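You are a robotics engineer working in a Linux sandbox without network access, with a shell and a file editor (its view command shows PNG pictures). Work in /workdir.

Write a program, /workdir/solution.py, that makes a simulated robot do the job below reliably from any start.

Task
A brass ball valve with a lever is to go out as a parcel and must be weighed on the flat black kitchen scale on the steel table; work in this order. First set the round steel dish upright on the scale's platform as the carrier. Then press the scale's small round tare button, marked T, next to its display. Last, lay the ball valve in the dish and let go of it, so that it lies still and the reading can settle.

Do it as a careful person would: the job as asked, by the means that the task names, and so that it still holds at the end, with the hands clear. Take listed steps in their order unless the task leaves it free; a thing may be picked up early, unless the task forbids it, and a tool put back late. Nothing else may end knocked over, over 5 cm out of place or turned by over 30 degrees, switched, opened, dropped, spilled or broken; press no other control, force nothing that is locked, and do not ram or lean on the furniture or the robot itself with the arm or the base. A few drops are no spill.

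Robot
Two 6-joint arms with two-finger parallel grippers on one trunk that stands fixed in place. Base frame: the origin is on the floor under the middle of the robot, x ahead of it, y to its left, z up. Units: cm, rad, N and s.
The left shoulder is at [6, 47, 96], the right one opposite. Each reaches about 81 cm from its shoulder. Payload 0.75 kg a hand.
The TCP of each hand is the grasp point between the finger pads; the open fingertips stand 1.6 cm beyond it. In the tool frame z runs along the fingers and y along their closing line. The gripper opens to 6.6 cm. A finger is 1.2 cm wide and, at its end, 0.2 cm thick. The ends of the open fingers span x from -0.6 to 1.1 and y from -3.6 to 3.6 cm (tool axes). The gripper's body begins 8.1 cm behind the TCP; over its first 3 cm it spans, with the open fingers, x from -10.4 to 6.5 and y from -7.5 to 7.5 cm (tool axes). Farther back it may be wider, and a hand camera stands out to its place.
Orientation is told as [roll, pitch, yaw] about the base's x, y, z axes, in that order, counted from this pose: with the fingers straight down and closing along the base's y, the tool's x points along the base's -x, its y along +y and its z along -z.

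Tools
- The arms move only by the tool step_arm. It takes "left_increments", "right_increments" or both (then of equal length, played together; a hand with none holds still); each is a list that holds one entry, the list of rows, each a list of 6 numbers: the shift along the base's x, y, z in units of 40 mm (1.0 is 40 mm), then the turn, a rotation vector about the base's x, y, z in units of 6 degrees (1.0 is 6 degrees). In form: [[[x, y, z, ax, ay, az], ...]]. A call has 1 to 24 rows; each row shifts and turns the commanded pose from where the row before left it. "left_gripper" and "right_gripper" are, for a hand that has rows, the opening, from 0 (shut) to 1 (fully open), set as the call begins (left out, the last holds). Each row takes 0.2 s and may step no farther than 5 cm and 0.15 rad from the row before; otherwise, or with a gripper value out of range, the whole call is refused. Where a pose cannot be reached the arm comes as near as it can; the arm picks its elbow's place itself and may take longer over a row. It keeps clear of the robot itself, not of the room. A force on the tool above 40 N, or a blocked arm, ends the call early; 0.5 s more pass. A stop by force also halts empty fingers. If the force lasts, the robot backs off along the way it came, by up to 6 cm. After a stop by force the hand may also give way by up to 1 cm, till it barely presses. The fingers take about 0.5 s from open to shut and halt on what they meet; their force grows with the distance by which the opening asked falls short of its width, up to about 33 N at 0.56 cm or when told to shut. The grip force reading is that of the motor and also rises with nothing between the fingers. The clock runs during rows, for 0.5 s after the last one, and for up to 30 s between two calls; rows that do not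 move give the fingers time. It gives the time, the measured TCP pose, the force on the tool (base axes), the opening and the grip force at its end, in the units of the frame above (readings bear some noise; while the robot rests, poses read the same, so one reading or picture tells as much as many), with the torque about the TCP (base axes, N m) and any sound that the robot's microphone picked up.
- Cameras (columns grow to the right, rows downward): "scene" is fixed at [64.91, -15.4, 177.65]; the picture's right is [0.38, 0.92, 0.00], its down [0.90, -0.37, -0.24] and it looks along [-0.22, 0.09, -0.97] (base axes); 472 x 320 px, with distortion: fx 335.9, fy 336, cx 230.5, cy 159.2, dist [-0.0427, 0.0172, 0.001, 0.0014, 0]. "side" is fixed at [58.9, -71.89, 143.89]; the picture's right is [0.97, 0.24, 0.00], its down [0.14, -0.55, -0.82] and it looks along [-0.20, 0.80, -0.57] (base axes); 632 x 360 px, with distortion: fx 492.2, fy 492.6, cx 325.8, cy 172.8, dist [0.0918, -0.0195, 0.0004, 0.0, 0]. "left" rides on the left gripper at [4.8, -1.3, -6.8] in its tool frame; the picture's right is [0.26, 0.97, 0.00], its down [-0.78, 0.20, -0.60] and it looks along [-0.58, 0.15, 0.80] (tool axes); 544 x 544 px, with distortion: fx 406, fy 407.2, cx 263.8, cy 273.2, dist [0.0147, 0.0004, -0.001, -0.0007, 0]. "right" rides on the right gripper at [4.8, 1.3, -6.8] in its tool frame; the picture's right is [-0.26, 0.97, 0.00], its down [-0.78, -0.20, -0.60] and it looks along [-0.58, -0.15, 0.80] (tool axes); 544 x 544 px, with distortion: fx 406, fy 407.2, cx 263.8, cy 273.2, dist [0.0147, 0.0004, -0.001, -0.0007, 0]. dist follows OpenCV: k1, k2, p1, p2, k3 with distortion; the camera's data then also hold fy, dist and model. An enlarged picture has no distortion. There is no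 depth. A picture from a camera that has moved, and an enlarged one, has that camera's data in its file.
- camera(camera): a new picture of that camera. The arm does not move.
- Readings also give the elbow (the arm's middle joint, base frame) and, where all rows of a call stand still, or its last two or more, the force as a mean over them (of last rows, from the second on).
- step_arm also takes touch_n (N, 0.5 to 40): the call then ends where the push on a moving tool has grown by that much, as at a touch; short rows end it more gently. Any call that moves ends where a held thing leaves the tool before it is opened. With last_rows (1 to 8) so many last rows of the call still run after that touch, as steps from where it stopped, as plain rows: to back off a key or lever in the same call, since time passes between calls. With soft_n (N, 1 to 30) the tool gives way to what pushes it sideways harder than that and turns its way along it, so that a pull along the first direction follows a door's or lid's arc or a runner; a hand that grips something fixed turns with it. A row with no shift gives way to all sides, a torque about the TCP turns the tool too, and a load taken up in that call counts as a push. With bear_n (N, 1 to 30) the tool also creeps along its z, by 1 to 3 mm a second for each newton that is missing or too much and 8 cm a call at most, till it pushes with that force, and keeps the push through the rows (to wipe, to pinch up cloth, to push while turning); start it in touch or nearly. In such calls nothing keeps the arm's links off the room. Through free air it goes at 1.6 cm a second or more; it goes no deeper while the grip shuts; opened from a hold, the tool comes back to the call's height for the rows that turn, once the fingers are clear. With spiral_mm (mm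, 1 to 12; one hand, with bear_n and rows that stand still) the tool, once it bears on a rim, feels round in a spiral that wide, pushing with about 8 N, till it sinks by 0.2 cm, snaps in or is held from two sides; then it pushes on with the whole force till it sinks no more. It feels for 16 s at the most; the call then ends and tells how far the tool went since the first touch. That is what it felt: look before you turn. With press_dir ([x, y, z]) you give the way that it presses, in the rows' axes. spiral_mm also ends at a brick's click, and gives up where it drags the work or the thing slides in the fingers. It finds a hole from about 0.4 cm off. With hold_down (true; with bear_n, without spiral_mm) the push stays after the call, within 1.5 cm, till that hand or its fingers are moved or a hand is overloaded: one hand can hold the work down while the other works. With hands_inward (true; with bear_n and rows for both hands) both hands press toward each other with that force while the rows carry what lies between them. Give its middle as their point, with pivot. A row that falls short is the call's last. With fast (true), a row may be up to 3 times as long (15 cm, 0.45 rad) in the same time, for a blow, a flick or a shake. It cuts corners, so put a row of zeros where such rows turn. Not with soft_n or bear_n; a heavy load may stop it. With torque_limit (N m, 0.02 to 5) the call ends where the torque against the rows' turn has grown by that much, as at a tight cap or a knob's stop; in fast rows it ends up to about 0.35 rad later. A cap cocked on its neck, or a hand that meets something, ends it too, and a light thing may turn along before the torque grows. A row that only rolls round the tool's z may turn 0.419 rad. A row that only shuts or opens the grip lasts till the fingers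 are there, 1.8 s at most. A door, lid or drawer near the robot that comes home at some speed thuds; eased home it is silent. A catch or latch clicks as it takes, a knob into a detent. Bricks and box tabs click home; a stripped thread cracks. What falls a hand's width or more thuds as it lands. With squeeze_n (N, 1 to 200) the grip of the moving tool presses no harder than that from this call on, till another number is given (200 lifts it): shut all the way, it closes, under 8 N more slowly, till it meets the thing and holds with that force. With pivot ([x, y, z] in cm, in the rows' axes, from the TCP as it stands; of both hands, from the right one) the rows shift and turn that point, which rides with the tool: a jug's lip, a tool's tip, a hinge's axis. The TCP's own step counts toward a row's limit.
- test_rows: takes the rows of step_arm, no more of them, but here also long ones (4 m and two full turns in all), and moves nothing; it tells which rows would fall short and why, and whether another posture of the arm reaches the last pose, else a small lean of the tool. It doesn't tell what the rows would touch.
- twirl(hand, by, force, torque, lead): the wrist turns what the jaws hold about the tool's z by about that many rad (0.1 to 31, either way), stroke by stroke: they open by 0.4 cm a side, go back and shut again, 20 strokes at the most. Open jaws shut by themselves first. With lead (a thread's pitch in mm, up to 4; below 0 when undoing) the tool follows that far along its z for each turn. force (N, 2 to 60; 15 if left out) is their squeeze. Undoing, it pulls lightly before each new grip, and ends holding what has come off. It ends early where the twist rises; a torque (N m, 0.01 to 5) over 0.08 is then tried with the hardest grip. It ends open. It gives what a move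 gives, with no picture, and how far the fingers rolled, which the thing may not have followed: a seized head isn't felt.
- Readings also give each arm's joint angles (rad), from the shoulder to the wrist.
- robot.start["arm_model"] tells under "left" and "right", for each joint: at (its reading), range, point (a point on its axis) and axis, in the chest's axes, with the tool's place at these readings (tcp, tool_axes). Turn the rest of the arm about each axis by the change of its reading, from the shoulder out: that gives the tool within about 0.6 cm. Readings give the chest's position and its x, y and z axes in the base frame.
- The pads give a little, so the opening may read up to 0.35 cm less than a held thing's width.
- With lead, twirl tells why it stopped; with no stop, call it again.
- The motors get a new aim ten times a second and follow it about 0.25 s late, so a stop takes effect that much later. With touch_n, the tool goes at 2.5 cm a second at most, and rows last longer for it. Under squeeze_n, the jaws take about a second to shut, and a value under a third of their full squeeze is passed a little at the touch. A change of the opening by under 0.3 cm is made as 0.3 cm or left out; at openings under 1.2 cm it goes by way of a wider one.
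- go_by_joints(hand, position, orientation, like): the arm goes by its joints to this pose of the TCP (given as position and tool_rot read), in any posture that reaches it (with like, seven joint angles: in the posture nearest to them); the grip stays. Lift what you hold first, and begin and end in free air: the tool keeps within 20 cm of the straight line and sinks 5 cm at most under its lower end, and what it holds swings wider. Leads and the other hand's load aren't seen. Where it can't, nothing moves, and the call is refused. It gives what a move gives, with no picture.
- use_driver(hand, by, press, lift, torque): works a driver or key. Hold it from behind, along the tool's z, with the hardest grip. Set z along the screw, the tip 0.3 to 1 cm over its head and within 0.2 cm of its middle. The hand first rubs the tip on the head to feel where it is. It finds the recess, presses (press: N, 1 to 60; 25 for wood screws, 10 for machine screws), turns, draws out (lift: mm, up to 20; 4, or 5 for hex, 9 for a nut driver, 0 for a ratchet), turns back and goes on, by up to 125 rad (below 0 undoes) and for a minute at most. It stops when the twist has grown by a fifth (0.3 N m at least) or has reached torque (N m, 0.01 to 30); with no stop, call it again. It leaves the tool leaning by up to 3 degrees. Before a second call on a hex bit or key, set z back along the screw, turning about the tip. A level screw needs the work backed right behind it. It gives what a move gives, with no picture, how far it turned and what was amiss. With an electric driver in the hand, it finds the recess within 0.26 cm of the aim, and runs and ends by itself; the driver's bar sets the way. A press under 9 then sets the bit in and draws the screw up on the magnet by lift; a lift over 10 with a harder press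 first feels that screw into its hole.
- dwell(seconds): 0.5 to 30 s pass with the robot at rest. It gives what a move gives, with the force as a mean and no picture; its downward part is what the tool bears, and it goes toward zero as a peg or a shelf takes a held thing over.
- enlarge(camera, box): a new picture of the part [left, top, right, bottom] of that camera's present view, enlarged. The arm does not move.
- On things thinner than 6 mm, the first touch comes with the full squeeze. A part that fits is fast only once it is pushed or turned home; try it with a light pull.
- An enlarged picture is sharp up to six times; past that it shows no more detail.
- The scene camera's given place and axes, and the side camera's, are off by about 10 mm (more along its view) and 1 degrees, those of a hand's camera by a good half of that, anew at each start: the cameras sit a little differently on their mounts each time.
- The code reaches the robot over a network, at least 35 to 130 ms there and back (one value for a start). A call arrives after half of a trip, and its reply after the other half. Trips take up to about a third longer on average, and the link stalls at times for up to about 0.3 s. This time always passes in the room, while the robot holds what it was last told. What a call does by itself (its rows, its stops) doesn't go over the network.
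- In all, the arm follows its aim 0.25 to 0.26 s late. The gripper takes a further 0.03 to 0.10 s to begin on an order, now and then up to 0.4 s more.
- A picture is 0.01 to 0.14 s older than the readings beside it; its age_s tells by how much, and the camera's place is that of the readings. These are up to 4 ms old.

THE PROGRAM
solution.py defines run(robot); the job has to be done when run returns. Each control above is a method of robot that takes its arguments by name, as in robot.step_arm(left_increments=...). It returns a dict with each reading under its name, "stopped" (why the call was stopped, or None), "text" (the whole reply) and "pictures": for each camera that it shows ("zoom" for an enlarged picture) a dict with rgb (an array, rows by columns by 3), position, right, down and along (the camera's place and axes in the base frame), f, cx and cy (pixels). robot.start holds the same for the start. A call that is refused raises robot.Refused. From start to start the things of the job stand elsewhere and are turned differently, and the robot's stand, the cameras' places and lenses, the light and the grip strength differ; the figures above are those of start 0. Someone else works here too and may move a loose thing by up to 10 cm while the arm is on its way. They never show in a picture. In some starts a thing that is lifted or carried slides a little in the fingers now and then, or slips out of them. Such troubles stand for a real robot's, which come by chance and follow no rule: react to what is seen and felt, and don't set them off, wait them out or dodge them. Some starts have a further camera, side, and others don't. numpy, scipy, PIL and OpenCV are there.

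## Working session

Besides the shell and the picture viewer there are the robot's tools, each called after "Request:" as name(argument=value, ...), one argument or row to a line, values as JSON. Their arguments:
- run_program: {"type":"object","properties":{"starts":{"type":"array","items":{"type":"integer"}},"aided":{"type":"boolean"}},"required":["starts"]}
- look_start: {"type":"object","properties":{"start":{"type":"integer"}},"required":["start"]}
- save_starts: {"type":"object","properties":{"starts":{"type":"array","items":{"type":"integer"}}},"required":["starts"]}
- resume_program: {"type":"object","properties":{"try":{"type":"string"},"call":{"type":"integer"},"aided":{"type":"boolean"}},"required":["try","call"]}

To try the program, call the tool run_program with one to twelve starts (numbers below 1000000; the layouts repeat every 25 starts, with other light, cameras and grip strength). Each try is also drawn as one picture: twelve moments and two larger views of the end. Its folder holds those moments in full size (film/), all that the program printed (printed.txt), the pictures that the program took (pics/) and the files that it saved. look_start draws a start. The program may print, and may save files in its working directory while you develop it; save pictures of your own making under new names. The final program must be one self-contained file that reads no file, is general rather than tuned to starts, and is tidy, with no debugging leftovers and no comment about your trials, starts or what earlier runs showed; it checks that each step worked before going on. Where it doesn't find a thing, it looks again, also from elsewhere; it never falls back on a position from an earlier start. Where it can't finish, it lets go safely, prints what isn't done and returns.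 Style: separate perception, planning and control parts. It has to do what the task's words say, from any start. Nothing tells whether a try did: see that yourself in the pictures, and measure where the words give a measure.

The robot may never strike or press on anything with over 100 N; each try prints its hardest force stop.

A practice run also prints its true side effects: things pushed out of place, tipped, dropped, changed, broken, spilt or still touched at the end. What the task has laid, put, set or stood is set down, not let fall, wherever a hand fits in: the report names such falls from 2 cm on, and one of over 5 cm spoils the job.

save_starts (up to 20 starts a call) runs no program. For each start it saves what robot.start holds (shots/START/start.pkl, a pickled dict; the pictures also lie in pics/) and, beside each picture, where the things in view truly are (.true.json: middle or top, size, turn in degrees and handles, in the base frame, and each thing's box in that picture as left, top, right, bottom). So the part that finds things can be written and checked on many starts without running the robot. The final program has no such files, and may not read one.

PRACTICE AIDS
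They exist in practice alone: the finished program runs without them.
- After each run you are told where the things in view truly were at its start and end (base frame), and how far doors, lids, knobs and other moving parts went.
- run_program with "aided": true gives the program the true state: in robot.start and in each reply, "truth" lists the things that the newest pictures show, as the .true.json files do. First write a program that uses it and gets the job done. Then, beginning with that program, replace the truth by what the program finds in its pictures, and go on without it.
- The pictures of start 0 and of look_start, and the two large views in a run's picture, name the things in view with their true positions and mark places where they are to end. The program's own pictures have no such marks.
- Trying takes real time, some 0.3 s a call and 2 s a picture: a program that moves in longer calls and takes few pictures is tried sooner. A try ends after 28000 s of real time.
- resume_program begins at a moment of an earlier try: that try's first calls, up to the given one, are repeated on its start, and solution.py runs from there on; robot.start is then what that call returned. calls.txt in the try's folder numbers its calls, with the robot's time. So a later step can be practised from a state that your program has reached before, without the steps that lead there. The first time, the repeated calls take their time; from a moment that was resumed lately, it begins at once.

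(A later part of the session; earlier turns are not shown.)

```bash
cd /workdir; sed -n 190,312p src/b_perception.py
```

```text
        merits, places = np.concatenate(merits), np.concatenate(places)
        chosen = []
        for index in np.argsort(-merits)[:600]:
            if all(abs(places[index] - places[other]).max() > tolerance for other in chosen):
                chosen.append(index)
                if len(chosen) == count:
                    break
        return changes[chosen]

    def fit(self, view, pose, spread, samples=12000, tolerance=0.8, least=0.45):
        """The best fit near a pose; tolerance (cm) is how closely the search has to hit it."""
        span = float(np.clip(tolerance * view.pixels_per_cm(origin(pose)), 2.5, 16))
        changes = spread * np.random.default_rng(0).uniform(-2, 2, (samples, 8))
        seeds = self.promising(view, pose, changes, 0.7 * span, 14)
        fits = [self.refine(view, pose, seed, spread, 1.5 * span, least)
                for seed in (np.zeros(8), *seeds)]
        change, score = max(fits, key=lambda fit: fit[1] - 0.004 * (
            (fit[0] / np.maximum(spread, 1e-6)) ** 2).sum())
        return Sighting(displaced(pose, change), change[:3], score)


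def circle(centre, radius, count):
    angle = np.linspace(0, 2 * np.pi, count + 1)
    return centre + radius * np.stack([np.cos(angle), np.sin(angle), 0 * angle], -1)


def line(first, second, count):
    return np.linspace(first, second, count + 1)


def rounded_box(centre, half, radius, step):
    """The sides and corners of a level box, counter-clockwise, as separate curves."""
    signs = np.array([(1, 1, 0), (-1, 1, 0), (-1, -1, 0), (1, -1, 0)])
    hubs = centre + signs * (half[0] - radius, half[1] - radius, 0)
    arcs = [circle(hub, radius, 20)[5 * i:5 * i + 6] for i, hub in enumerate(hubs)]
    ends = [(arcs[i - 1][-1], arcs[i][0]) for i in range(4)]
    sides = [line(a, b, int(np.linalg.norm(a - b) / step)) for a, b in ends]
    return sides + (arcs if radius else [])


def scale_outline(eye=None):
    """The scale's top; given the eye (scale frame), without edges that show their flank."""
    rim = rounded_box(np.zeros(3), SCALE_HALF, 2.0, 0.45)
    if eye is not None:
        rim = [c for c in rim
               if np.cross(c[-1] - c[0], eye - c[0])[2] > -np.linalg.norm(c[-1] - c[0])]
    window = rounded_box(np.array(DISPLAY), DISPLAY_HALF, 0.0, 0.25)
    return Outline(*[(curve, 1) for curve in rim], *[(curve, -1) for curve in window])


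def dish_outline(eye):
    """The dish's rim, and as much of its floor's edge as the eye (dish frame) sees over the rim."""
    floor = circle((0, 0, DISH_FLOOR_HEIGHT), DISH_FLOOR, 90)
    over_rim = floor + (eye - floor) * DISH_DEPTH / (eye[2] - DISH_FLOOR_HEIGHT)
    seen = np.flatnonzero(np.linalg.norm(over_rim[:-1, :2], axis=1) < DISH_RIM - 0.3)
    return Outline((circle((0, 0, DISH_HEIGHT), DISH_RIM, 110), 0),
                   *[(floor[i:i + 2], 0) for i in seen])


def finger_outline(opening):
    """The edges of both fingers that the hand's camera sees against the room (tool frame)."""
    curves, inset = [], (0.15, 0, 0)
    for side, corners in zip((1, -1), finger_corners(opening, (0.0, 0.3, 2.6, 4.0))):
        curves += [(line(corners[1, 1, 1], corners[2, 1, 1], 23), side),
                   (line(corners[0, 0, 0] + inset, corners[0, 1, 0] - inset, 12), side),
                   (line(corners[3, 0, 0], corners[1, 0, 0], 25), side)]
    return Outline(*curves)


def rings(*sections, sides=12):
    """Points round the x axis, for sections given as place and radius."""
    return np.array([(x, radius * np.sin(angle), radius * np.cos(angle))
                     for x, radius in sections for angle in np.arange(sides) * 2 * np.pi / sides])


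def slab(outline, low, high):
    """A level plate with this half outline, mirrored in y."""
    return np.array([(x, side * y, z) for x, y in outline for side in (-1, 1) for z in (low, high)])


# The valve's convex parts (two nuts, body, stem, lever, grip), each with its tone in brass_tones.
VALVE_PARTS = (
    (rings((-VALVE_HALF, 1.38), (-4.1, 1.53), (-1.72, 1.53), sides=6), 1.0),
    (rings((1.72, 1.53), (4.1, 1.53), (VALVE_HALF, 1.38), sides=6), 1.0),
    (rings((-1.72, 1.15), (-0.6, VALVE_RADIUS), (0.6, VALVE_RADIUS), (1.72, 1.15)), 0.0),
    (rings((1.5, 0.75), (2.7, 0.75), (3.45, 0.5), sides=8)[:, ::-1], 0.0),
    (slab(((0.0, 0.7), (1.63, 0.7)), 2.7, 2.9), 0.0),
    (slab(((1.63, 0.81), (3.55, 0.81), (4.1, 0.57), (4.35, 0.2)), 2.95, 3.45), 1.6),
)


def ramp(values, low, high):
    return np.clip((values - low) / (high - low), 0, 1)


def brass_tones(view):
    """About 1 on brass, 1.6 on the lever's yellow grip and 0 elsewhere."""
    yellow, red = view.tints()
    yellow = yellow - 1.5 * np.maximum(red - 0.3, 0)
    return (ramp(yellow, 0.12, 0.28) + 0.6 * ramp(yellow, 0.44, 0.58)).astype(np.float32)


class ValvePatch:
    """The part of a picture round a guessed place, compared with renderings of the valve."""
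    SIZE, PIXELS_PER_CM = 256, 14.0

    def __init__(self, view, tones, place):
        self.view = view
        self.zoom = self.PIXELS_PER_CM / view.pixels_per_cm(place)
        self.corner = view.pixels(place) - self.SIZE / 2 / self.zoom
        warp = np.c_[self.zoom * np.eye(2), -self.zoom * self.corner]
        trust = view.clear * (1 - 0.7 * ramp(view.rgb.min(2), 200, 235) * (tones < 0.5))
        self.tones, self.trust = (
            cv2.pyrDown(cv2.warpAffine(image.astype(np.float32), warp, (self.SIZE, self.SIZE)))
            for image in (tones, trust))

    def render(self, relative):
        image = np.zeros((self.SIZE, self.SIZE), np.float32)
        parts = [(apply(relative, points), tone) for points, tone in VALVE_PARTS]
        for points, tone in sorted(parts, key=lambda part: -np.linalg.norm(part[0].mean(0))):
            pixels = ((self.view.pinhole(points) - self.corner) * self.zoom).clip(-2000, 2000)
            hull = cv2.convexHull((16 * pixels).astype(np.int32))
            cv2.fillConvexPoly(image, hull, tone, cv2.LINE_8, 4)
```

```bash
cd /workdir; cat src/c_planning.py
```

```text
# ======================================================================================= Planning
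# Every pose of a hand gets a strain: well under 1 when it is easy, and rising steeply toward the
# end of the arm's reach, the joints' limits and anything that the hand could touch.

STRAIN_LIMIT = 14.0
CARRYING_ROOM = {"dish": 2.8, "valve": 2.1}  # kept round a carried thing, which may slide down


@dataclass
class World:
    """Where things are believed to be."""
    table: float = TABLE_HEIGHT
    scale: np.ndarray = None
    dish: np.ndarray = None
    valve: np.ndarray = None
    bottle: np.ndarray = None
    proven_top: tuple = ()  # the least and greatest x and y that are known to be table

    def without(self, name):
        return replace(self, **{name: None})

    def over_scale(self, pose):
        return self.scale is not None and bool(
            (abs(apply(inverse(self.scale), origin(pose))[:2]) < SCALE_HALF).all())

    def frame(self, name):
        return level_frame(getattr(self, name))

    def carried_to(self, name, frame):
        """A thing's pose if it lies as it does now, but with its level frame here."""
        return frame @ inverse(self.frame(name)) @ getattr(self, name)

    def leave_under(self, name, frame):
        """Take a carried thing to have come to rest straight below this frame."""
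        pose = self.carried_to(name, level_frame(frame))
        pose[2, 3] = self.resting_height(name, pose)
        setattr(self, name, pose)

    def prove_top(self):
        """Take the box round the three things, wherever they have rested, to be table."""
        corners = np.concatenate([apply(self.scale, slab(((-11.0, 8.5), (11.0, 8.5)), 0, 0)),
                                  circle(origin(self.dish), DISH_RIM, 4),
                                  circle(origin(self.valve), VALVE_HALF, 4)])[:, :2]
        corners = np.array([*corners, *self.proven_top])
        self.proven_top = corners.min(0), corners.max(0)

    def dish_is_placed(self, tolerance):
        return bool(distance(self.dish, self.scale @ shift(*PAN)) < tolerance)

    def valve_is_in_dish(self):
        return self.valve is not None and distance(self.valve, self.dish) < 4.0

    def valve_is_in_the_way(self):
        """Whether the valve lies in the dish, on the scale or against it."""
        balls, radius = thing_balls("valve")
        over = abs(apply(inverse(self.scale) @ self.valve, balls)[:, :2]) - radius < SCALE_HALF
        return self.valve_is_in_dish() or over.all(1).any()

    def resting_height(self, name, pose):
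        """The height that the pose of the dish or the valve has when it rests at this place."""
        height = self.table + SCALE_HEIGHT * self.over_scale(pose)
        if name == "dish":
            return height
        if self.dish is not None and distance(pose, self.dish) < DISH_FLOOR:
            height = self.dish[2, 3] + DISH_FLOOR_HEIGHT
        return height + VALVE_BORE_HEIGHT

    def gap(self, points):
        return np.minimum(self.gap_to_supports(points), self.gap_to_things(points))

    def gap_to_supports(self, points):
        gap = points[..., 2] - self.table
        if self.scale is not None:
            local = apply(inverse(self.scale), points)
            beside = np.linalg.norm(np.maximum(abs(local[..., :2]) - SCALE_HALF, 0), axis=-1)
            gap = np.minimum(gap, np.where(beside > 0, np.hypot(beside, local[..., 2].clip(0)),
                                           local[..., 2]))
        return gap

    def gap_to_things(self, points):
        gap = np.full(points.shape[:-1], np.inf)
        if self.dish is not None:
            local = apply(inverse(self.dish), points)
            section = np.stack([np.linalg.norm(local[..., :2], axis=-1), local[..., 2]], -1)
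            gap = np.minimum(gap, gap_to_bar(section, (6.1, 0.3), (7.2, DISH_HEIGHT), 0.2))
        if self.valve is not None:
            gap = np.minimum(gap, gap_to_valve(apply(inverse(self.valve), points)))
        if self.bottle is not None:
            local = apply(inverse(self.bottle), points)
            local[..., 2] -= local[..., 2].clip(0, BOTTLE_HEIGHT - 1)
            half = BOTTLE_HALF[0] - BOTTLE_HALF[1]
            gap = np.minimum(gap, gap_to_bar(local, (-half, 0, 0), (half, 0, 0), BOTTLE_HALF[1]))
        return gap


def gap_to_bar(points, first, second, radius):
    points, axis = points - first, np.subtract(second, first)
    share = (points @ axis / (axis @ axis)).clip(0, 1)
    return np.linalg.norm(points - share[..., None] * axis, axis=-1) - radius


def gap_to_lever(points):
    return gap_to_bar(points, (0, 0, 2.8), (3.7, 0, 3.1), 0.8)


def gap_to_valve(points):
    return np.minimum(gap_to_bar(points, (-3.1, 0, 0), (3.1, 0, 0), 1.6), gap_to_lever(points))


def body_balls(opening):
    """Centres and radii of balls round the fingers' roots, the rail, the camera and the wrist."""
    balls = [(0, side * (opening / 2 + 0.7), -6.0, 1.8) for side in (-1, 1)]
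    balls += [(x, y, -9.2, 1.2) for x in (-1.5, 1.5) for y in (-6.4, -3.6, 3.6, 6.4)]
    balls += [(5.2, y, -7.5, 1.2) for y in (-1.4, 0.0, 1.4)]
    balls += [(0, 0, -10.5, 3.3), (-7.8, 0, -11.0, 3.2), (0, 0, -15.5, 3.5), (0, 0, -21.0, 4.5)]
    return np.array(balls)[:, :3], np.array(balls)[:, 3]


def hand_balls(opening):
    """The hand as balls in the tool frame: centres, radii, and how near the table each may come."""
    fingers = finger_corners(opening, (0.0, 1.5, 3.0, 5.0))
    allowance = np.broadcast_to(np.array([1.5, 0.9, 0.3, 0.0])[:, None, None], fingers.shape[:-1])
    centres, radii = body_balls(opening)
    return (np.concatenate([fingers.reshape(-1, 3), centres]),
            np.r_[np.zeros(allowance.size), radii], np.r_[allowance.ravel(), 0 * radii])


def thing_balls(name):
    """The dish or the valve as centres and radii of balls in its own frame."""
    if name == "dish":
        rims = [circle((0, 0, DISH_HEIGHT - 0.3), DISH_RIM - 0.3, 16), circle((0, 0, 0.3), 5.9, 16)]
        return np.concatenate(rims), 0.3
    return np.array([(-3.0, 0, 0), (0, 0, 0), (3.0, 0, 0), (3.0, 0, 2.0)]), VALVE_RADIUS


class Linkage:
    """An arm's geometry. The joints: waist, shoulder, elbow, forearm roll, wrist bend and roll."""
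    UPPER_ARM, FOREARM, HAND = 30.585, 30.005, 19.97

    def __init__(self, shoulder):
        self.shoulder = np.asarray(shoulder, float)
        self.skew = np.zeros(3)  # the turn from the tool's axes as they read to the true ones

    def as_read(self, tool):
        return twisted(tool, -self.skew)

    def stretch(self, reading):
        return np.linalg.norm(apply(reading, (0, 0, -self.HAND)) - self.shoulder, axis=-1)

    def bearing(self, pose):
        offset = origin(pose) - self.shoulder
        return np.arctan2(offset[..., 1], offset[..., 0])

    def joints(self, reading):
        a, b = self.UPPER_ARM, self.FOREARM
        x, y, z = np.moveaxis(apply(reading, (0, 0, -self.HAND)) - self.shoulder, -1, 0)
        span = self.stretch(reading).clip(5.0, a + b - 0.01)
        waist = np.arctan2(y, x)
        slope = np.arctan2(z, np.hypot(x, y))
        shoulder = slope + np.arccos((a * a + span ** 2 - b * b) / (2 * a * span))
        elbow = np.arccos((span ** 2 - a * a - b * b) / (2 * a * b))
        wrist = turn("y", shoulder - elbow) @ turn("z", -waist) @ reading @ turn("y", -np.pi / 2)
        return np.stack([waist, shoulder, elbow, np.arctan2(wrist[..., 1, 0], -wrist[..., 2, 0]),
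                         np.arccos(wrist[..., 0, 0].clip(-1, 1)),
                         np.arctan2(wrist[..., 0, 1], wrist[..., 0, 2])], -1)

    def reading(self, joints):
        waist, shoulder, elbow, forearm, bend, roll = np.moveaxis(joints, -1, 0)
        return (shift(*self.shoulder) @ turn("z", waist) @ turn("y", -shoulder)
                @ shift(self.UPPER_ARM, 0, 0) @ turn("y", elbow) @ shift(self.FOREARM, 0, 0)
                @ turn("x", forearm) @ turn("y", bend) @ turn("x", roll) @ shift(self.HAND, 0, 0)
                @ turn("y", np.pi / 2))

    def strain(self, tool):
        reading = self.as_read(tool)
        stretch = self.stretch(reading)
        _, _, _, forearm, bend, roll = np.moveaxis(self.joints(reading), -1, 0)
        return (barrier(stretch - 56.2, 0.7) + barrier(30 - stretch, 2.0)
                + barrier(0.36 - bend, 0.06) + barrier(bend - 1.98, 0.06)
                + barrier(abs(forearm) - 1.6, 0.15) + barrier(abs(roll) - 2.5, 0.14))


def barrier(excess, width):
    return np.exp(np.minimum(excess / width, 12.0))


def strain(arm, world, tools, opening, margin=0.0, load=None):
    """The strain of tool poses; margin is extra room to keep, load the Grip on a carried thing."""
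    flat = tools.reshape(-1, 4, 4)
    total = arm.strain(flat)
    centres, radii, allowance = hand_balls(opening)
    reachable = np.flatnonzero(total < 20 * STRAIN_LIMIT)
    for part in (reachable[first:first + 4000] for first in range(0, len(reachable), 4000)):
        points = apply(flat[part], centres).reshape(-1, 3)
        gap = np.minimum(world.gap_to_supports(points).reshape(-1, len(radii)) + allowance,
                         world.gap_to_things(points).reshape(-1, len(radii))) - radii
        total[part] += barrier(1.2 + margin - gap.min(1), 0.5)
        if load is not None:
            balls, radius = thing_balls(load.name)
            points = apply(flat[part] @ inverse(load.hold), balls).reshape(-1, 3)
            gap = world.gap(points).reshape(-1, len(balls)) - radius
            total[part] += barrier(CARRYING_ROOM[load.name] - gap.min(1), 0.25)
    return total.reshape(tools.shape[:-2])


@dataclass
class Grip:
    """A way to hold a thing; the tool's poses are given in the thing's level frame."""
    name: str
    take: np.ndarray  # as the fingers shut
    lift: np.ndarray  # as the thing leaves its support
    hold: np.ndarray  # when the thing, sagging a little or lined up by the pads, hangs level
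    opening: float  # on the way in
    width: tuple  # the least and most that the shut fingers may read
    doubt: float  # how much less it is liked than the best of grips

    @property
    def release(self):
        """The opening on the way out, when the thing lies midway between the fingers."""
        return min(self.opening, NARROW_OPENING)


def dish_grips():
    """Grips on the dish's wall; some slant along it to gain reach, and let it hang lower."""
    grips = []
    for angle, roll, slant in zip(*grid(np.arange(0, 360, 15), (-90, 90), (0, -28, 28))):
        slanted = slant != 0
        take, hold = (turn("z", angle * DEG) @ shift(-7.0, 0, height)
                      @ leaning(0, lean * DEG, roll * DEG)
                      @ turn("y", slant * DEG) @ shift(-0.35, 0, 0)
                      for height, lean in ((3.35, 15), (3.35 + 0.5 * slanted, 19)))
        grips.append(Grip("dish", take, hold, hold, 4.2, (0.08, 0.9), 3.0 * slanted))
    return grips


def valve_grips(valve, plain=False):
    """Grips across the valve's body or a nut that keep off its lever.

    Unless plain, some are narrow, some take just the end of a nut to gain reach, and some are
    askew: their pads line the valve up as they shut.
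    """
    places, styles = [(-2.95, 0.0), (0.0, 1.5), (2.95, 1.5)], [(FULL_OPENING, 0)]
    if not plain:
        places += [(-3.85, 3.0), (3.85, 3.0)]
        styles += [(NARROW_OPENING, 0)]
        styles += [(FULL_OPENING, askew) for askew in (-30, -20, -10, 10, 20, 30)]
    into_valve, grips = inverse(valve) @ level_frame(valve), []
    for (place, doubt), (opening, askew) in itertools.product(places, styles):
        at_end = abs(place) > 3.0
        if (place >= 0 and not is_upright(valve)) or (abs(askew) > 20 and (at_end or not place)):
            continue
        width = 2 * (VALVE_FLAT if place else VALVE_RADIUS)
        fingers = finger_corners(width + 0.2, np.arange(6.0)).reshape(-1, 3)
        centres, radii = body_balls(width)
        ways = [np.pi * (place > 0)] if at_end else [0, np.pi]
        for way, lean in zip(*grid(ways, np.arange(49 * at_end, 58, 7) * DEG)):
            take, hold = (shift(place, 0, 0) @ leaning(way + angle, lean) @ shift(-0.25, 0, -0.6)
                          for angle in (askew * DEG, 0.0))
            tools = into_valve @ np.stack([take, hold])
            if (gap_to_lever(apply(tools, fingers)).min() > 0.3
                    and (gap_to_valve(apply(tools, centres)) - radii).min() > 1.6):
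                extra = lean ** 2 + 0.5 * (FULL_OPENING - opening) + (askew / 13) ** 2
                grips.append(Grip("valve", take, take, hold, opening, (2.1, 3.8), doubt + extra))
    return grips


def grips_for(name, pose, plain=False):
    return dish_grips() if name == "dish" else valve_grips(pose, plain)


def backed_off(tool):
    """The pose from which the open fingers go in, and to which they come out."""
    return shift(0, 0, 1.8) @ tool @ shift(0, 0, -5.0)


def carrying_lift(name, final):
    """How far above its resting place a thing is carried; the valve has to clear the dish's rim."""
    return DISH_DEPTH + 1.8 if final and name == "valve" else CARRYING_ROOM[name] + 0.4


def handling_strain(arm, world, grip, places, lift, taking):
    """The strain of taking a thing at these places, or of setting it down there."""
    tools = places @ (grip.take if taking else grip.hold)
    poses = np.stack([tools, shift(0, 0, lift) @ tools, backed_off(tools)])
    return strain(arm, world, poses, grip.opening if taking else grip.release).max(0)


def final_places(world, name):
    """Where the thing may end, and how much less each place is liked than the very middle."""
    yaws = np.arange(0, 360, 10) * DEG
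    if name == "dish":
        return shift(*apply(world.scale, PAN)) @ turn("z", yaws), 0 * yaws
    yaw, along, across = grid(yaws, (-0.9, 0.0, 0.9), (-1.2, 0.0, 1.2))
    middle = shift(*origin(world.dish)[:2], world.resting_height(name, world.dish))
    return middle @ turn("z", yaw) @ shift(along, across, 0), 1.5 * along ** 2 + 0.5 * across ** 2


def spare_places(arms, world, name):
    """Free places on the table where one hand can leave a thing for the other, with their doubt."""
    low, high = world.proven_top
    x, y = grid(*(np.arange(first + 4.0, last - 4.0, 2.0) for first, last in zip(low, high)))
    places = shift(x, y, world.table + VALVE_BORE_HEIGHT * (name == "valve"))
    places = (places[:, None] @ turn("z", np.arange(0, 360, 15) * DEG)).reshape(-1, 4, 4)
    balls, radius = thing_balls(name)
    points, others = apply(places, balls), replace(world.without(name), table=-np.inf)
    room = others.gap(points).min(1) - radius
    overhang = np.maximum(low - points[..., :2], points[..., :2] - high).max((1, 2)) + radius
    doubt = barrier(2.0 - room, 0.8) + barrier(overhang - 2.0, 1.2)
    farness = np.max([distance(places, shift(*arm.shoulder)) for arm in arms.values()], 0)
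    chosen = [index for index in np.argsort(farness) if room[index] > 1.2][:1000]
    return places[chosen], doubt[chosen]


@dataclass
class Transfer:
    hand: str
    grip: Grip
    place: np.ndarray
    final: bool
    cost: float


class TransferPlanner:
    """Chooses hand, grip and place that bring a thing to its goal, or where another hand can.

    With aside, the thing is only put out of the way.
    """
    RELAY_COST = 5.0

    def __init__(self, arms, world, name, aside=False):
        self.arms, self.world, self.name, self.aside = arms, world.without(name), name, aside
        self.pose = getattr(world, name)
        self.finals, self.final_doubt = final_places(world, name)
        self.spares, self.spare_doubt = spare_places(arms, world, name)

    def costs(self, hand, grip, places, final=False, taking=False):
        lift = carrying_lift(self.name, final)
        cost = handling_strain(self.arms[hand], self.world, grip, places, lift, taking)
        return np.where(cost < STRAIN_LIMIT, cost, np.inf)

    def swing(self, places):
        angle = (heading(places) - heading(self.pose) + np.pi) % (2 * np.pi) - np.pi
        return 0.2 * abs(angle) + 0.02 * distance(self.pose, places)

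    def finish(self, hand, grip):
        cost = self.costs(hand, grip, self.finals, final=True)
        cost += self.final_doubt + self.swing(self.finals)
        return Transfer(hand, grip, self.finals[cost.argmin()], True, cost.min())

    def onward(self):
        """For each spare place, the least cost of going on from there to the goal."""
        onward = np.full(len(self.spares), 2 * STRAIN_LIMIT if self.aside else np.inf)
        for hand, grip in itertools.product(self.arms, grips_for(self.name, self.pose, plain=True)):
            rest = grip.doubt + self.finish(hand, grip).cost
            better = onward > rest
            onward[better] = np.minimum(
                onward[better], rest + self.costs(hand, grip, self.spares[better], taking=True))
        return onward

    def relay(self, hand, grip):
        rest = self.onward + self.spare_doubt + self.swing(self.spares)
        useful = np.argsort(rest)[:max(1, np.isfinite(rest).sum())]
        cost = self.RELAY_COST + rest[useful] + self.costs(hand, grip, self.spares[useful])
        return Transfer(hand, grip, self.spares[useful[cost.argmin()]], False, cost.min())

    def plan(self, favourite=None):
        """The best transfer from where the thing is, or None; its cost is that of the taking."""
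        takes = [(grip.doubt + float(self.costs(hand, grip, level_frame(self.pose), taking=True)),
                  hand, grip) for hand in self.arms for grip in grips_for(self.name, self.pose)]
        takes.sort(key=lambda take: take[0])
        ways = [] if self.aside else [(self.finish, 0.0)]
        ways += [(self.relay, self.RELAY_COST)] if len(self.spares) else []
        best, least = None, np.inf
        for (way, floor), (cost, hand, grip) in itertools.product(ways, takes):
            bonus = 1.5 * (hand == favourite)
            if cost + floor - bonus < least:
                transfer = way(hand, grip)
                if cost + transfer.cost - bonus < least:
                    best, least = replace(transfer, cost=cost), cost + transfer.cost - bonus
        return best


FINGERTIP = shift(-0.47, 0, -1.567)  # the tool's pose, seen from the tip of the shut fingers


@dataclass
class Spin:
    """A push of the shut fingers that swings the valve round on its foot."""
    hand: str
    path: np.ndarray  # tool poses in the valve's level frame; the first is clear of the valve
    cost: float  # of the push and of taking the valve afterward


def valve_pushes():
    """Contacts on the valve's nuts and ends (x inward), and the poses that pushes lead it through.

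    The valve turns about a point beyond its middle, the farther out the less leverage a push has.
    """
    contacts = [shift(x, side * VALVE_FLAT, -0.2) @ turn("z", -side * np.pi / 2)
                for x in (-3.3, 3.3) for side in (-1, 1)]
    contacts += [turn("z", end) @ shift(-VALVE_HALF, 0, -0.2) for end in (0, np.pi)]
    pushes = []
    for contact, slant in itertools.product(contacts, (-35 * DEG, 0.0, 35 * DEG)):
        force = (contact @ turn("z", slant))[:3, 0]
        leverage = np.cross(origin(contact), force)[2]
        if abs(leverage) > 2.0:
            centre = shift(*np.cross((0, 0, VALVE_DRAG_RADIUS ** 2 / leverage), force))
            for arc in np.sign(leverage) * np.arange(25, 90, 15) * DEG:
                swing = turn("z", np.linspace(0, arc, 6))
                pushes.append((contact, centre @ swing @ inverse(centre)))
    return map(np.array, zip(*pushes))


def taking_outlook(arms, world, places):
    """The cost of taking the valve at these places, rising gently where it is out of reach."""
    others, lift = world.without("valve"), carrying_lift("valve", False)
    cost = np.min([grip.doubt + handling_strain(arm, others, grip, places, lift, True)
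                   for arm in arms.values() for grip in valve_grips(world.valve)], 0)
    return np.minimum(cost, 8.0) + 4.0 * np.log(np.maximum(cost / 8.0, 1.0))


def plan_spin(arms, world):
    """The push that best turns the valve to where a hand can take it, or None."""
    frame, others = level_frame(world.valve), world.without("valve")
    contacts, motions = valve_pushes()
    outlook = taking_outlook(arms, world, frame @ motions[:, -2:]).mean(1)
    outlook += 0.5 * abs(heading(motions[:, -1]))

    push, way, lean = grid(range(len(contacts)), np.arange(-30, 31, 10) * DEG,
                           np.r_[25:50:8, 52:59:2] * DEG)
    frames = frame @ motions[push][:, [0, *range(6)]]
    tips = frames @ contacts[push, None] @ shift(np.r_[-2.2, [-0.3] * 6], 0, 0)
    into_valve = inverse(frames @ inverse(frame) @ world.valve)
    fingers = finger_corners(0.0, np.arange(6.0)).reshape(-1, 3)
    spins = []
    for hand, arm in arms.items():
        direction = arm.bearing(frame) + way
        axes = leaning(direction, lean)[:, None]
        tools = shift(*np.moveaxis(origin(tips), -1, 0)) @ axes @ FINGERTIP
        entry = np.stack([tools[:, 0], backed_off(tools[:, 0])], 1)
        cost = np.c_[strain(arm, world, entry, 0.0), strain(arm, others, tools, 0.0)].max(1)
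        facing = np.cos(heading(tips) - direction[:, None]).min(1)
        lever = gap_to_lever(apply(into_valve @ tools, fingers)).min((1, 2))
        cost[(cost > STRAIN_LIMIT) | (facing < 0.25) | (lever < 0.4)] = np.inf
        cost = 0.5 * cost + outlook[push] + way ** 2
        spins.append(Spin(hand, inverse(frame) @ tools[cost.argmin()], cost.min()))
    best = min(spins, key=lambda spin: spin.cost)
    return best if np.isfinite(best.cost) else None


def plan_handling(arms, world, name, aside=False, favourite=None):
    """The Transfer to make next, a Spin where the valve lies too awkwardly for one, or None."""
    transfer = TransferPlanner(arms, world, name, aside).plan(favourite)
    if name == "valve" and (not transfer or transfer.cost > 6.0):
        spin = plan_spin(arms, world)
        if spin and (not transfer or spin.cost + 1.0 < min(transfer.cost, 9.0)):
            return spin
    return transfer


def plan_press(arms, world):
    """The hand and the tool's pose with the shut fingers' tip on the tare button."""
    options = []
    for hand, arm in arms.items():
        button = world.scale @ shift(*BUTTON)
        way, lean = grid(np.arange(-60, 61, 15) * DEG, np.arange(0, 41, 5) * DEG)
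        tools = shift(*origin(button)) @ leaning(arm.bearing(button) + way, lean) @ FINGERTIP
        cost = strain(arm, world, np.stack([tools, shift(0, 0, 4.0) @ tools]), 0.0).max(0)
        cost += 0.3 * way ** 2 + 4 * lean ** 2
        options.append((cost.min(), hand, tools[cost.argmin()]))
    cost, hand, tool = min(options, key=lambda option: option[0])
    if cost > STRAIN_LIMIT:
        raise Setback("no hand reaches the tare button")
    return hand, tool


def plan_viewpoint(arm, world, mount, target, reach, like=None):
    """A tool pose from which the camera sees a point from about reach cm, above the fingertips."""
    way, lean, factor = grid(np.arange(-90, 91, 15) * DEG, np.arange(-20, 46, 5) * DEG,
                             (1, 1.2, 1.5, 1.9))
    place = shift(*target)
    in_tool = apply(mount, np.outer(reach * factor, (-0.03, -0.19, 0.98)))
    tools = place @ leaning(arm.bearing(place) + way, lean) @ shift(*-in_tool.T)
    cost = strain(arm, world, tools, FULL_OPENING, margin=2.5) + 2 * (factor - 1) + 1.5 * lean ** 2
    sight = np.linspace(origin(tools @ mount), target, 14, axis=1)
    cost += barrier(2.0 - World(bottle=world.bottle).gap_to_things(sight[:, :-4]).min(1), 1.0)
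    cost += 0.4 * (abs(way) if like is None else angle_between(like, tools))
    if cost.min() > STRAIN_LIMIT:
        raise Setback("no place to look from")
    return tools[cost.argmin()]


def plan_route(arm, world, start, goal, opening, load=None):
    """Tool poses to pass on the way to a goal. A carried thing stays level and low."""
    random = np.random.default_rng(0)
    steps = np.linspace(0, 1, 13)[1:]
    margin = 0.0 if load else 1.0
    ends = strain(arm, world, np.stack([start, goal]), opening, margin, load)
    for stops, count in ((1, 300), (2, 1500)):
        boldness = np.linspace(0, 1, count)[:, None, None]
        vias = blend(start, goal, np.sort(random.uniform(0.1, 0.9, (count, stops))))
        vias[..., :3, 3] += boldness * random.normal((0, 0, 2), (10, 10, 4), (count, stops, 3))
        tilt = 0.0 if load else 0.3
        twists = boldness * random.normal(0, (tilt, tilt, 0.9 * stops), (count, stops, 3))
        knots = np.array([(start, *between, goal) for between in twisted(vias, twists)])
        paths = blend(knots[:, :-1, None], knots[:, 1:, None], steps).reshape(count, -1, 4, 4)
        strains = strain(arm, world, paths, opening, margin, load)
        legs = (np.linalg.norm(np.diff(origin(knots), axis=1), axis=-1)
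                + 10 * angle_between(knots[:, :-1], knots[:, 1:]))
        rise = paths[..., 2, 3] - min(start[2, 3], goal[2, 3])
        effort = strains + (0.5 * rise if load else 0.0)
        cost = ((1 + effort.reshape(count, stops + 1, -1).mean(-1)) * legs).sum(1)
        cost[strains.max(1) > max(STRAIN_LIMIT / 2, 1.3 * ends.max())] = np.inf
        if np.isfinite(cost.min()):
            return list(knots[cost.argmin(), 1:])
    raise Setback("no free way for the hand")
```

```bash
cd /workdir; cat src/d_control.py src/e_job.py
```

```text
# ======================================================================================== Control

class Arm(Linkage):
    """Moves one hand. Each joint is aimed past its goal by what it gives to weight and friction."""
    SLACK = np.array([0.002, 0.0, 0.007, 0.002, 0.004, 0.002])
    SAG, LOAD_SAG, SHOULDER_SLACK = 5.9e-4, 2.0e-4, 4.2e-4  # for each cm that the wrist is out

    def __init__(self, robot, hand):
        side = 1 if hand == "left" else -1
        super().__init__(np.add(robot.start["chest position"], (6.0, 47.0 * side, 0.0)))
        self.robot, self.hand = robot, hand
        self.home = shift(29.0, 33.0 * side, 110.0) @ leaning(0.0, 0.0)
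        self.state = robot.start
        self.opening = FULL_OPENING
        self.loaded = False
        self.stalls = self.clicks = 0
        self.rebase()

    def measured(self):
        pose = shift(*self.state[f"{self.hand}_position"])
        pose[:3, :3] = Rotation.from_euler("xyz", self.state[f"{self.hand}_tool_rot"]).as_matrix()
        return pose @ turn("y", np.pi)

    def pose(self):
        return twisted(self.measured(), self.skew)

    def width(self):
        return self.state[f"{self.hand}_gripper_width"]

    def holds_something(self):
        return self.opening == 0.0 and self.width() > 0.1

    def overshot(self, joints):
        """The pose to aim at so that the joints come to rest at these angles."""
        out = self.UPPER_ARM * np.cos(joints[1]) + self.FOREARM * np.cos(joints[1] - joints[2])
        give = self.SLACK * self.way
        give[1] = out * (self.SAG + self.LOAD_SAG * self.loaded + self.SHOULDER_SLACK * self.way[1])
        return self.reading(joints + give)

    def rebase(self):
        """Take the commanded pose to lie where the tool is, as it does after a stop."""
        self.aim, self.way = self.measured(), np.zeros(6)
        neutral = self.overshot(self.joints(self.aim))
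        self.offset = origin(self.aim) - origin(neutral)
        self.tilt = inverse(shift(*self.offset) @ neutral) @ self.aim

    def aims_for(self, tools, since):
        """The commands that make the tool pass these poses, coming from the pose since."""
        last, aims = self.joints(self.as_read(since)), []
        for joints in self.joints(self.as_read(tools)):
            moving = abs(joints - last) > 0.0015
            self.way = np.where(moving, np.sign(joints - last), self.way)
            last = np.where(moving, joints, last)
            aims.append(shift(*self.offset) @ self.overshot(joints) @ self.tilt)
        return aims

    def send(self, aims, **options):
        """Command the tool through these poses, a row for each; tells whether it got through.

        With the arm stretched, the joints' friction alone may read as an overload and stall it.
        A few such stalls leave the caller to go on; any other stop is a setback.
        """
        rows = []
        for aim in aims:
            step, twist = origin(aim) - origin(self.aim), rotation_between(self.aim, aim)
            count = 1 + int(max(np.linalg.norm(step) / 4.5, np.linalg.norm(twist) / 0.14))
            rows += [(np.r_[step / 4.0, twist / (6 * DEG)] / count).tolist()] * count
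            self.aim = aim
        for first in range(0, len(rows), 24):
            options[f"{self.hand}_increments"] = [rows[first:first + 24]]
            self.state = self.robot.step_arm(**options)
            self.clicks += "click" in str(self.state.get("heard"))
            stop = self.state["stopped"]
            if stop or "out of reach" in self.state["text"]:
                self.rebase()
                self.stalls += 1
                if stop and "force" in stop and self.stretch(self.aim) > 53 and self.stalls <= 6:
                    return False
                self.stalls = 0
                raise Setback(f"the {self.hand} arm was held up: {stop or 'out of reach'}")
        self.stalls = 0
        return True

    def glide(self, knots, pace):
        """Command a smooth way through the poses, at about pace cm a row."""
        ends = np.stack([self.pose(), *knots])
        shifts = np.linalg.norm(np.diff(origin(ends), axis=0), axis=1)
        turns = angle_between(ends[:-1], ends[1:])
        legs = np.maximum(shifts / pace, turns / min(0.1, 0.06 * pace)) + 1e-6
        marks = np.r_[0, np.cumsum(legs)]
        even = np.linspace(0, 1, int(1.25 * marks[-1]) + 2)[1:]
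        along = marks[-1] * (even - 0.4 * np.sin(2 * np.pi * even) / (2 * np.pi))
        leg = np.searchsorted(marks, along).clip(1, len(legs)) - 1
        tools = blend(ends[leg], ends[leg + 1], (along - marks[leg]) / legs[leg])
        while not self.send(self.aims_for(np.concatenate([tools, tools[-1:]]), self.pose())):
            tools = tools[np.linalg.norm(origin(tools) - origin(self.pose()), axis=1).argmin():]

    def move(self, knots, pace, tolerance=np.inf):
        """Go through the poses and learn from the miss; try twice more to get within tolerance."""
        goal = knots[-1]
        for attempt in range(3):
            self.glide([goal] if attempt else knots, pace)
            miss = origin(goal) - origin(self.pose())
            if np.linalg.norm(miss) > (1.6 if attempt == 2 else 3.5):
                raise Setback(f"the {self.hand} hand did not get to its goal")
            self.offset += 0.7 * miss
            askew = inverse(shift(*miss) @ self.pose()) @ goal
            self.tilt = self.tilt @ blend(np.eye(4), askew, 0.7)
            if np.linalg.norm(miss) < tolerance:
                return

    def feel_down(self, lowest, press):
        """Sink toward a pose, till the tool meets something and stays press cm behind its aim."""
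        last = self.pose()
        for above in np.arange(last[2, 3] - lowest[2, 3] - 0.4, -press - 0.4, -0.4):
            goal = shift(0, 0, above) @ lowest
            self.send(self.aims_for(blend(last, goal, (0.5, 1.0)), last))
            last, miss = goal, origin(goal) - origin(self.pose())
            if -miss[2] > press:
                return
            if -miss[2] < 0.3:
                self.offset[:2] += 0.4 * miss[:2]

    def ease(self):
        """Stop pressing and bearing, without moving."""
        self.way, self.loaded = np.zeros(6), False
        self.send(self.aims_for(self.pose()[None], self.pose()))

    def set_opening(self, opening):
        if opening != self.opening or (opening and abs(self.width() - opening) > 0.5):
            self.opening = opening
            while not self.send([self.aim] * 4, **{f"{self.hand}_gripper": opening / FULL_OPENING}):
                continue


class Body:
    """Both arms, moved along planned routes through the world as it is believed to be."""

    def __init__(self, robot, world):
        self.arms = {hand: Arm(robot, hand) for hand in HANDS}
        self.world = world

    def clicks(self):
        return sum(arm.clicks for arm in self.arms.values())

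    def nearest_arm(self, pose):
        return min(self.arms.values(), key=lambda arm: distance(pose, shift(*arm.shoulder)))

    def travel(self, arm, goal, load=None, tolerance=np.inf):
        if load:
            others = self.world.without(load.name)
            route = plan_route(arm, others, arm.pose(), goal, arm.width(), load)
        else:
            route = plan_route(arm, self.world, arm.pose(), goal, arm.opening)
        arm.move(route, 1.6 if load else 3.0, tolerance)

    def go_home(self):
        for arm in self.arms.values():
            if np.linalg.norm(origin(arm.pose()) - origin(arm.home)) > 3:
                self.travel(arm, arm.home)
            arm.set_opening(FULL_OPENING)


# ======================================================================================== The job

class Scout:
    """Keeps the world up to date by looking."""

    def __init__(self, robot, body, world):
        self.eyes, self.body, self.arms, self.world = Eyes(robot), body, body.arms, world
        self.calibrated = False
        self.missed = {}

    def look(self, arm, target, reach, like=None):
        if arm.hand not in self.eyes.mounts:
            self.eyes.from_hand(arm)
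        mount = self.eyes.mounts[arm.hand]
        self.body.travel(arm, plan_viewpoint(arm, self.world, mount, target, reach, like))
        arm.set_opening(FULL_OPENING)
        return self.eyes.from_hand(arm)

    def sight(self, name, view, by_hand, target=None):
        camera = (1.5 if self.calibrated else 3.5) * DEG * by_hand
        height = 0.1 if self.calibrated and not by_hand else 0.5
        return sight(self.world, name, view, spreads(camera=camera, height=height), target)

    def note(self, name, view, by_hand, target=None):
        """Look for a thing in a view and keep its place; tells whether it was found."""
        fit = self.sight(name, view, by_hand, target)
        if fit:
            setattr(self.world, name, fit.pose)
        return bool(fit)

    def note_bottle(self, views):
        pose = find_bottle(views, self.world.table)
        if pose is not None:
            self.world.bottle = pose

    def survey(self):
        """With the hands at home, find all three things, by the fixed cameras if they can."""
        self.body.go_home()
        missing = ["scale", "dish", "valve"]
        for camera in self.eyes.fixed:
            if missing:
                view = self.eyes.from_room(camera)
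                missing = [name for name in missing if not self.note(name, view, False)]
        for name in missing:
            self.search(name)
        if not self.calibrated:
            self.calibrate()

    def search(self, name):
        """Sweep the table with the hands' cameras for a thing, beginning at its last place."""
        last = getattr(self.world, name)
        places = [] if last is None else [origin(last)]
        places += [np.array((x, y, self.world.table)) for y in (0, -22, 22) for x in (46, 66)]
        for place in places:
            view = self.look(self.body.nearest_arm(shift(*place)), place, 36.0)
            found = self.note(name, view, True, place)
            self.body.go_home()
            if found:
                return
        raise Setback(f"the {name} is nowhere to be seen")

    def calibrate(self):
        """Learn from the scale how each hand's camera and the fixed ones truly stand."""
        world, poses = self.world, {}
        self.note_bottle([self.eyes.from_hand(arm) for arm in self.arms.values()])
        for hand, arm in self.arms.items():
            for reach in (34.0, 44.0):
                view = past(self.look(arm, origin(world.scale), reach), "dish", world.dish)
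                fit = find_scale(view, world.scale, spreads(4 * DEG, 1.6, 0.9, 0.6 * DEG))
                if fit:
                    break
            else:
                raise Setback(f"the {hand} camera doesn't find the scale")
            arm.skew = rotation_between(arm.measured(), twisted(arm.pose(), fit.camera_turn))
            poses[hand] = fit.pose
            self.body.go_home()
        world.scale = poses[self.body.nearest_arm(world.scale).hand]
        world.table = world.scale[2, 3] - SCALE_HEIGHT
        for camera in self.eyes.fixed:
            self.eyes.register(camera, world.scale)
        world.dish = None
        self.calibrated = True
        self.survey()
        hand_views = [self.eyes.from_hand(arm) for arm in self.arms.values()]
        self.note_bottle([*self.eyes.latest.values(), *hand_views])

    def inspect(self, arm, name):
        """Measure a thing, and a bottle that stands near it, with the hand that is to handle it."""
        world = self.world
        if world.bottle is not None and distance(world.bottle, getattr(world, name)) < 20:
            self.note_bottle([self.look(arm, apply(world.bottle, (0, 0, 4.0)), 32.0)])
        for reach in {"dish": (27.0, 38.0), "valve": (21.0, 34.0)}[name]:
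            if self.note(name, self.look(arm, origin(getattr(world, name)), reach), True):
                return
        raise Setback(f"the {name} is no longer where it was seen")

    def follow(self, name, arm, in_front=None):
        """Check that a thing near the hand is still in its place, and refine that; gives its shift.

        in_front is the name and pose of a thing that hides a part of it. Where the hand sees too
        little, the fixed cameras do the check. A thing that was missed at a place before, and has
        been found there again since, is taken to be there.
        """
        last, missed = getattr(self.world, name), False
        for camera in (arm.hand, *self.eyes.fixed):
            view = self.eyes.past_hand(camera, arm)
            view = past(view, *in_front) if in_front else view
            if can_follow(name, view, last):
                pose = follow(name, view, last)
                if pose is not None and camera == arm.hand:
                    setattr(self.world, name, pose)
                    return shift(*(origin(pose) - origin(last))[:2], 0)
                missed = pose is None or distance(pose, last) > 1.3
                if not (missed and in_front):
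                    break
        if missed and (name not in self.missed or distance(self.missed[name], last) > 2):
            self.missed[name] = last
            raise Setback(f"the {name} is not where it was seen")
        return np.eye(4)

    def display_is_zero(self):
        """Read the display, by a fixed camera if one can, else by a hand's; None if none can."""
        middle = apply(self.world.scale, DISPLAY)
        for camera in self.eyes.latest:
            view = self.eyes.close_up(camera, middle, 9.0)
            fit = view and self.sight("scale", view, False)
            answer = fit and read_display(view, fit.pose)
            if answer is not None:
                return answer
        view = self.look(self.arms[plan_press(self.arms, self.world)[0]], middle, 20.0)
        fit = self.sight("scale", view, True)
        self.body.go_home()
        if fit:
            view.pose = twisted(view.pose, fit.camera_turn, view.pivot)
        return fit and read_display(view, fit.pose)


class Job:
    """The steps. Each round looks how things stand and does what is next, or does it again."""
    MOST_ROUNDS, MOST_SETBACKS = 36, 16

    def __init__(self, robot):
        self.robot, self.world = robot, World()
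        self.body = Body(robot, self.world)
        self.arms = self.body.arms
        self.scout = Scout(robot, self.body, self.world)
        self.placed = self.tared = self.laid = False
        self.clicks = 0  # how often the button had clicked when the scale was tared
        self.lowered = set()  # the things that were set down at their goal, not let fall there
        self.load = None  # while a thing is held: the arm, the grip and where it may be set down

    def run(self):
        setbacks = 0
        for _ in range(self.MOST_ROUNDS):
            try:
                self.let_go()
                if self.step():
                    print("Done: the valve lies in the dish on the tared scale.")
                    return
            except (Setback, self.robot.Refused) as setback:
                print("Setback:", setback)
                setbacks += 1
                if setbacks == self.MOST_SETBACKS:
                    break
        with contextlib.suppress(Setback, self.robot.Refused):
            self.let_go()
            self.body.go_home()
        steps = {"setting the dish on the scale": self.placed, "taring the scale": self.tared,
                 "laying the valve in the dish": self.laid}
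        print("Not done:", ", ".join(step for step, done in steps.items() if not done))

    def step(self):
        """Look how things stand and do the next thing; tells whether all is done."""
        world = self.world
        self.scout.survey()
        world.prove_top()
        self.placed = "dish" in self.lowered and world.dish_is_placed(2.2 if self.tared else 1.6)
        self.tared &= self.placed and self.body.clicks() == self.clicks
        if not self.tared and world.valve_is_in_the_way():
            self.handle("valve", aside=True)
        elif not self.placed:
            self.handle("dish")
        elif not self.tared:
            self.tare()
        elif not ("valve" in self.lowered and world.valve_is_in_dish()):
            self.handle("valve")
        else:
            self.robot.dwell(seconds=2.0)
            self.tared = self.laid = not self.scout.display_is_zero()
        return self.laid

    def tare(self):
        world = self.world
        hand, tool = plan_press(self.arms, world)
        arm = self.arms[hand]
        view = self.scout.look(arm, apply(world.scale, np.add(DISPLAY, BUTTON) / 2), 20.0, tool)
        if not self.scout.note("scale", view, True):
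            raise Setback("the scale is no longer where it was seen")
        tool = plan_press({hand: arm}, world)[1]
        arm.set_opening(0.0)
        self.body.travel(arm, shift(0, 0, 4.0) @ tool)
        tool = self.scout.follow("scale", arm, ("dish", world.dish)) @ tool
        arm.move([shift(0, 0, 1.2) @ tool], 0.7, tolerance=0.3)
        earlier = self.body.clicks()
        arm.feel_down(shift(0, 0, -1.0) @ tool, 0.8)
        arm.move([shift(0, 0, 4.0) @ tool], 1.0)
        self.body.go_home()
        self.clicks, zero = self.body.clicks(), self.scout.display_is_zero()
        self.tared = self.clicks > earlier if zero is None else zero
        if not self.tared:
            raise Setback("the scale did not take the tare")

    def handle(self, name, aside=False):
        """Bring the dish or the valve a step nearer to its goal, or put it aside."""
        plan = plan_handling(self.arms, self.world, name, aside)
        arm = self.arms[plan.hand] if plan else self.body.nearest_arm(getattr(self.world, name))
        self.scout.inspect(arm, name)
        plan = plan_handling(self.arms, self.world, name, aside, arm.hand)
        if not plan:
            raise Setback(f"no hand can take the {name} where it is")
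        if plan.hand != arm.hand:
            self.body.go_home()
            arm = self.arms[plan.hand]
        if isinstance(plan, Spin):
            self.spin(arm, plan.path)
        else:
            self.take(arm, plan.grip)
            self.put(arm, plan.grip, plan.place, plan.final)

    def approach(self, arm, name, tool, opening):
        """Bring the hand to a pose given in a thing's level frame, watching the thing meanwhile."""
        arm.set_opening(opening)
        self.body.travel(arm, backed_off(self.world.frame(name) @ tool))
        for share, tolerance in ((0.45, np.inf), (0.0, 0.45)):
            self.scout.follow(name, arm)
            goal = self.world.frame(name) @ tool
            arm.move([blend(goal, backed_off(goal), share)], 0.8, tolerance)

    def spin(self, arm, path):
        self.approach(arm, "valve", path[0], 0.0)
        tools = self.world.frame("valve") @ path
        arm.move(tools[1:], 0.45)
        arm.move([shift(0, 0, 0.5) @ tools[-1] @ shift(0, 0, -2.0), backed_off(tools[-1])], 1.0)

    def take(self, arm, grip):
        self.approach(arm, grip.name, grip.take, grip.opening)
        tool = self.world.frame(grip.name) @ grip.lift
        self.load = arm, grip, tool
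        self.lowered.discard(grip.name)
        arm.set_opening(0.0)
        width = arm.width()
        if not grip.width[0] < width < grip.width[1]:
            raise Setback(f"the fingers did not shut on the {grip.name} as they should")
        arm.loaded = True
        arm.move([shift(0, 0, carrying_lift(grip.name, False)) @ tool], 0.7, tolerance=0.7)
        if not arm.holds_something() or abs(arm.width() - width) > 0.35:
            raise Setback(f"the {grip.name} slipped as it was lifted")

    def put(self, arm, grip, place, final):
        name, world = grip.name, self.world
        hover = shift(0, 0, carrying_lift(name, final)) @ place @ grip.hold
        self.body.travel(arm, hover, grip, tolerance=0.7)
        if not arm.holds_something():
            raise Setback(f"the {name} slipped out of the fingers")
        if final:
            held = name, world.carried_to(name, arm.pose() @ inverse(grip.hold))
            place = self.scout.follow("scale" if name == "dish" else "dish", arm, held) @ place
        self.load = arm, grip, place @ grip.hold
        self.let_go()
        if final:
            self.lowered.add(name)

    def let_go(self):
        """Set down what a hand holds, and bring hands that are among the things up out of them."""
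        if self.load:
            arm, grip, tool = self.load
            opening = grip.release if arm.loaded else grip.opening
            if arm.loaded:
                if arm.holds_something():
                    self.set_down(arm, grip, tool)
                self.world.leave_under(grip.name, arm.pose() @ inverse(grip.hold))
            arm.ease()
            arm.set_opening(opening)
            self.load = None
            arm.move([backed_off(arm.pose())], 1.0)
        for arm in self.arms.values():
            if arm.pose()[2, 3] < self.world.table + 4.5:
                arm.move([backed_off(arm.pose())], 1.0)

    def set_down(self, arm, grip, tool):
        """Lower a held thing till it rests: at the given pose if it can, else where it is."""
        if distance(arm.pose(), tool) > 2.0:
            try:
                self.body.travel(arm, shift(0, 0, carrying_lift(grip.name, False)) @ tool, grip)
            except Setback:
                tool = shift(0, 0, tool[2, 3] - arm.pose()[2, 3]) @ arm.pose()
        arm.feel_down(shift(0, 0, -1.5) @ tool, 0.6)


def run(robot):
    Job(robot).run()
```

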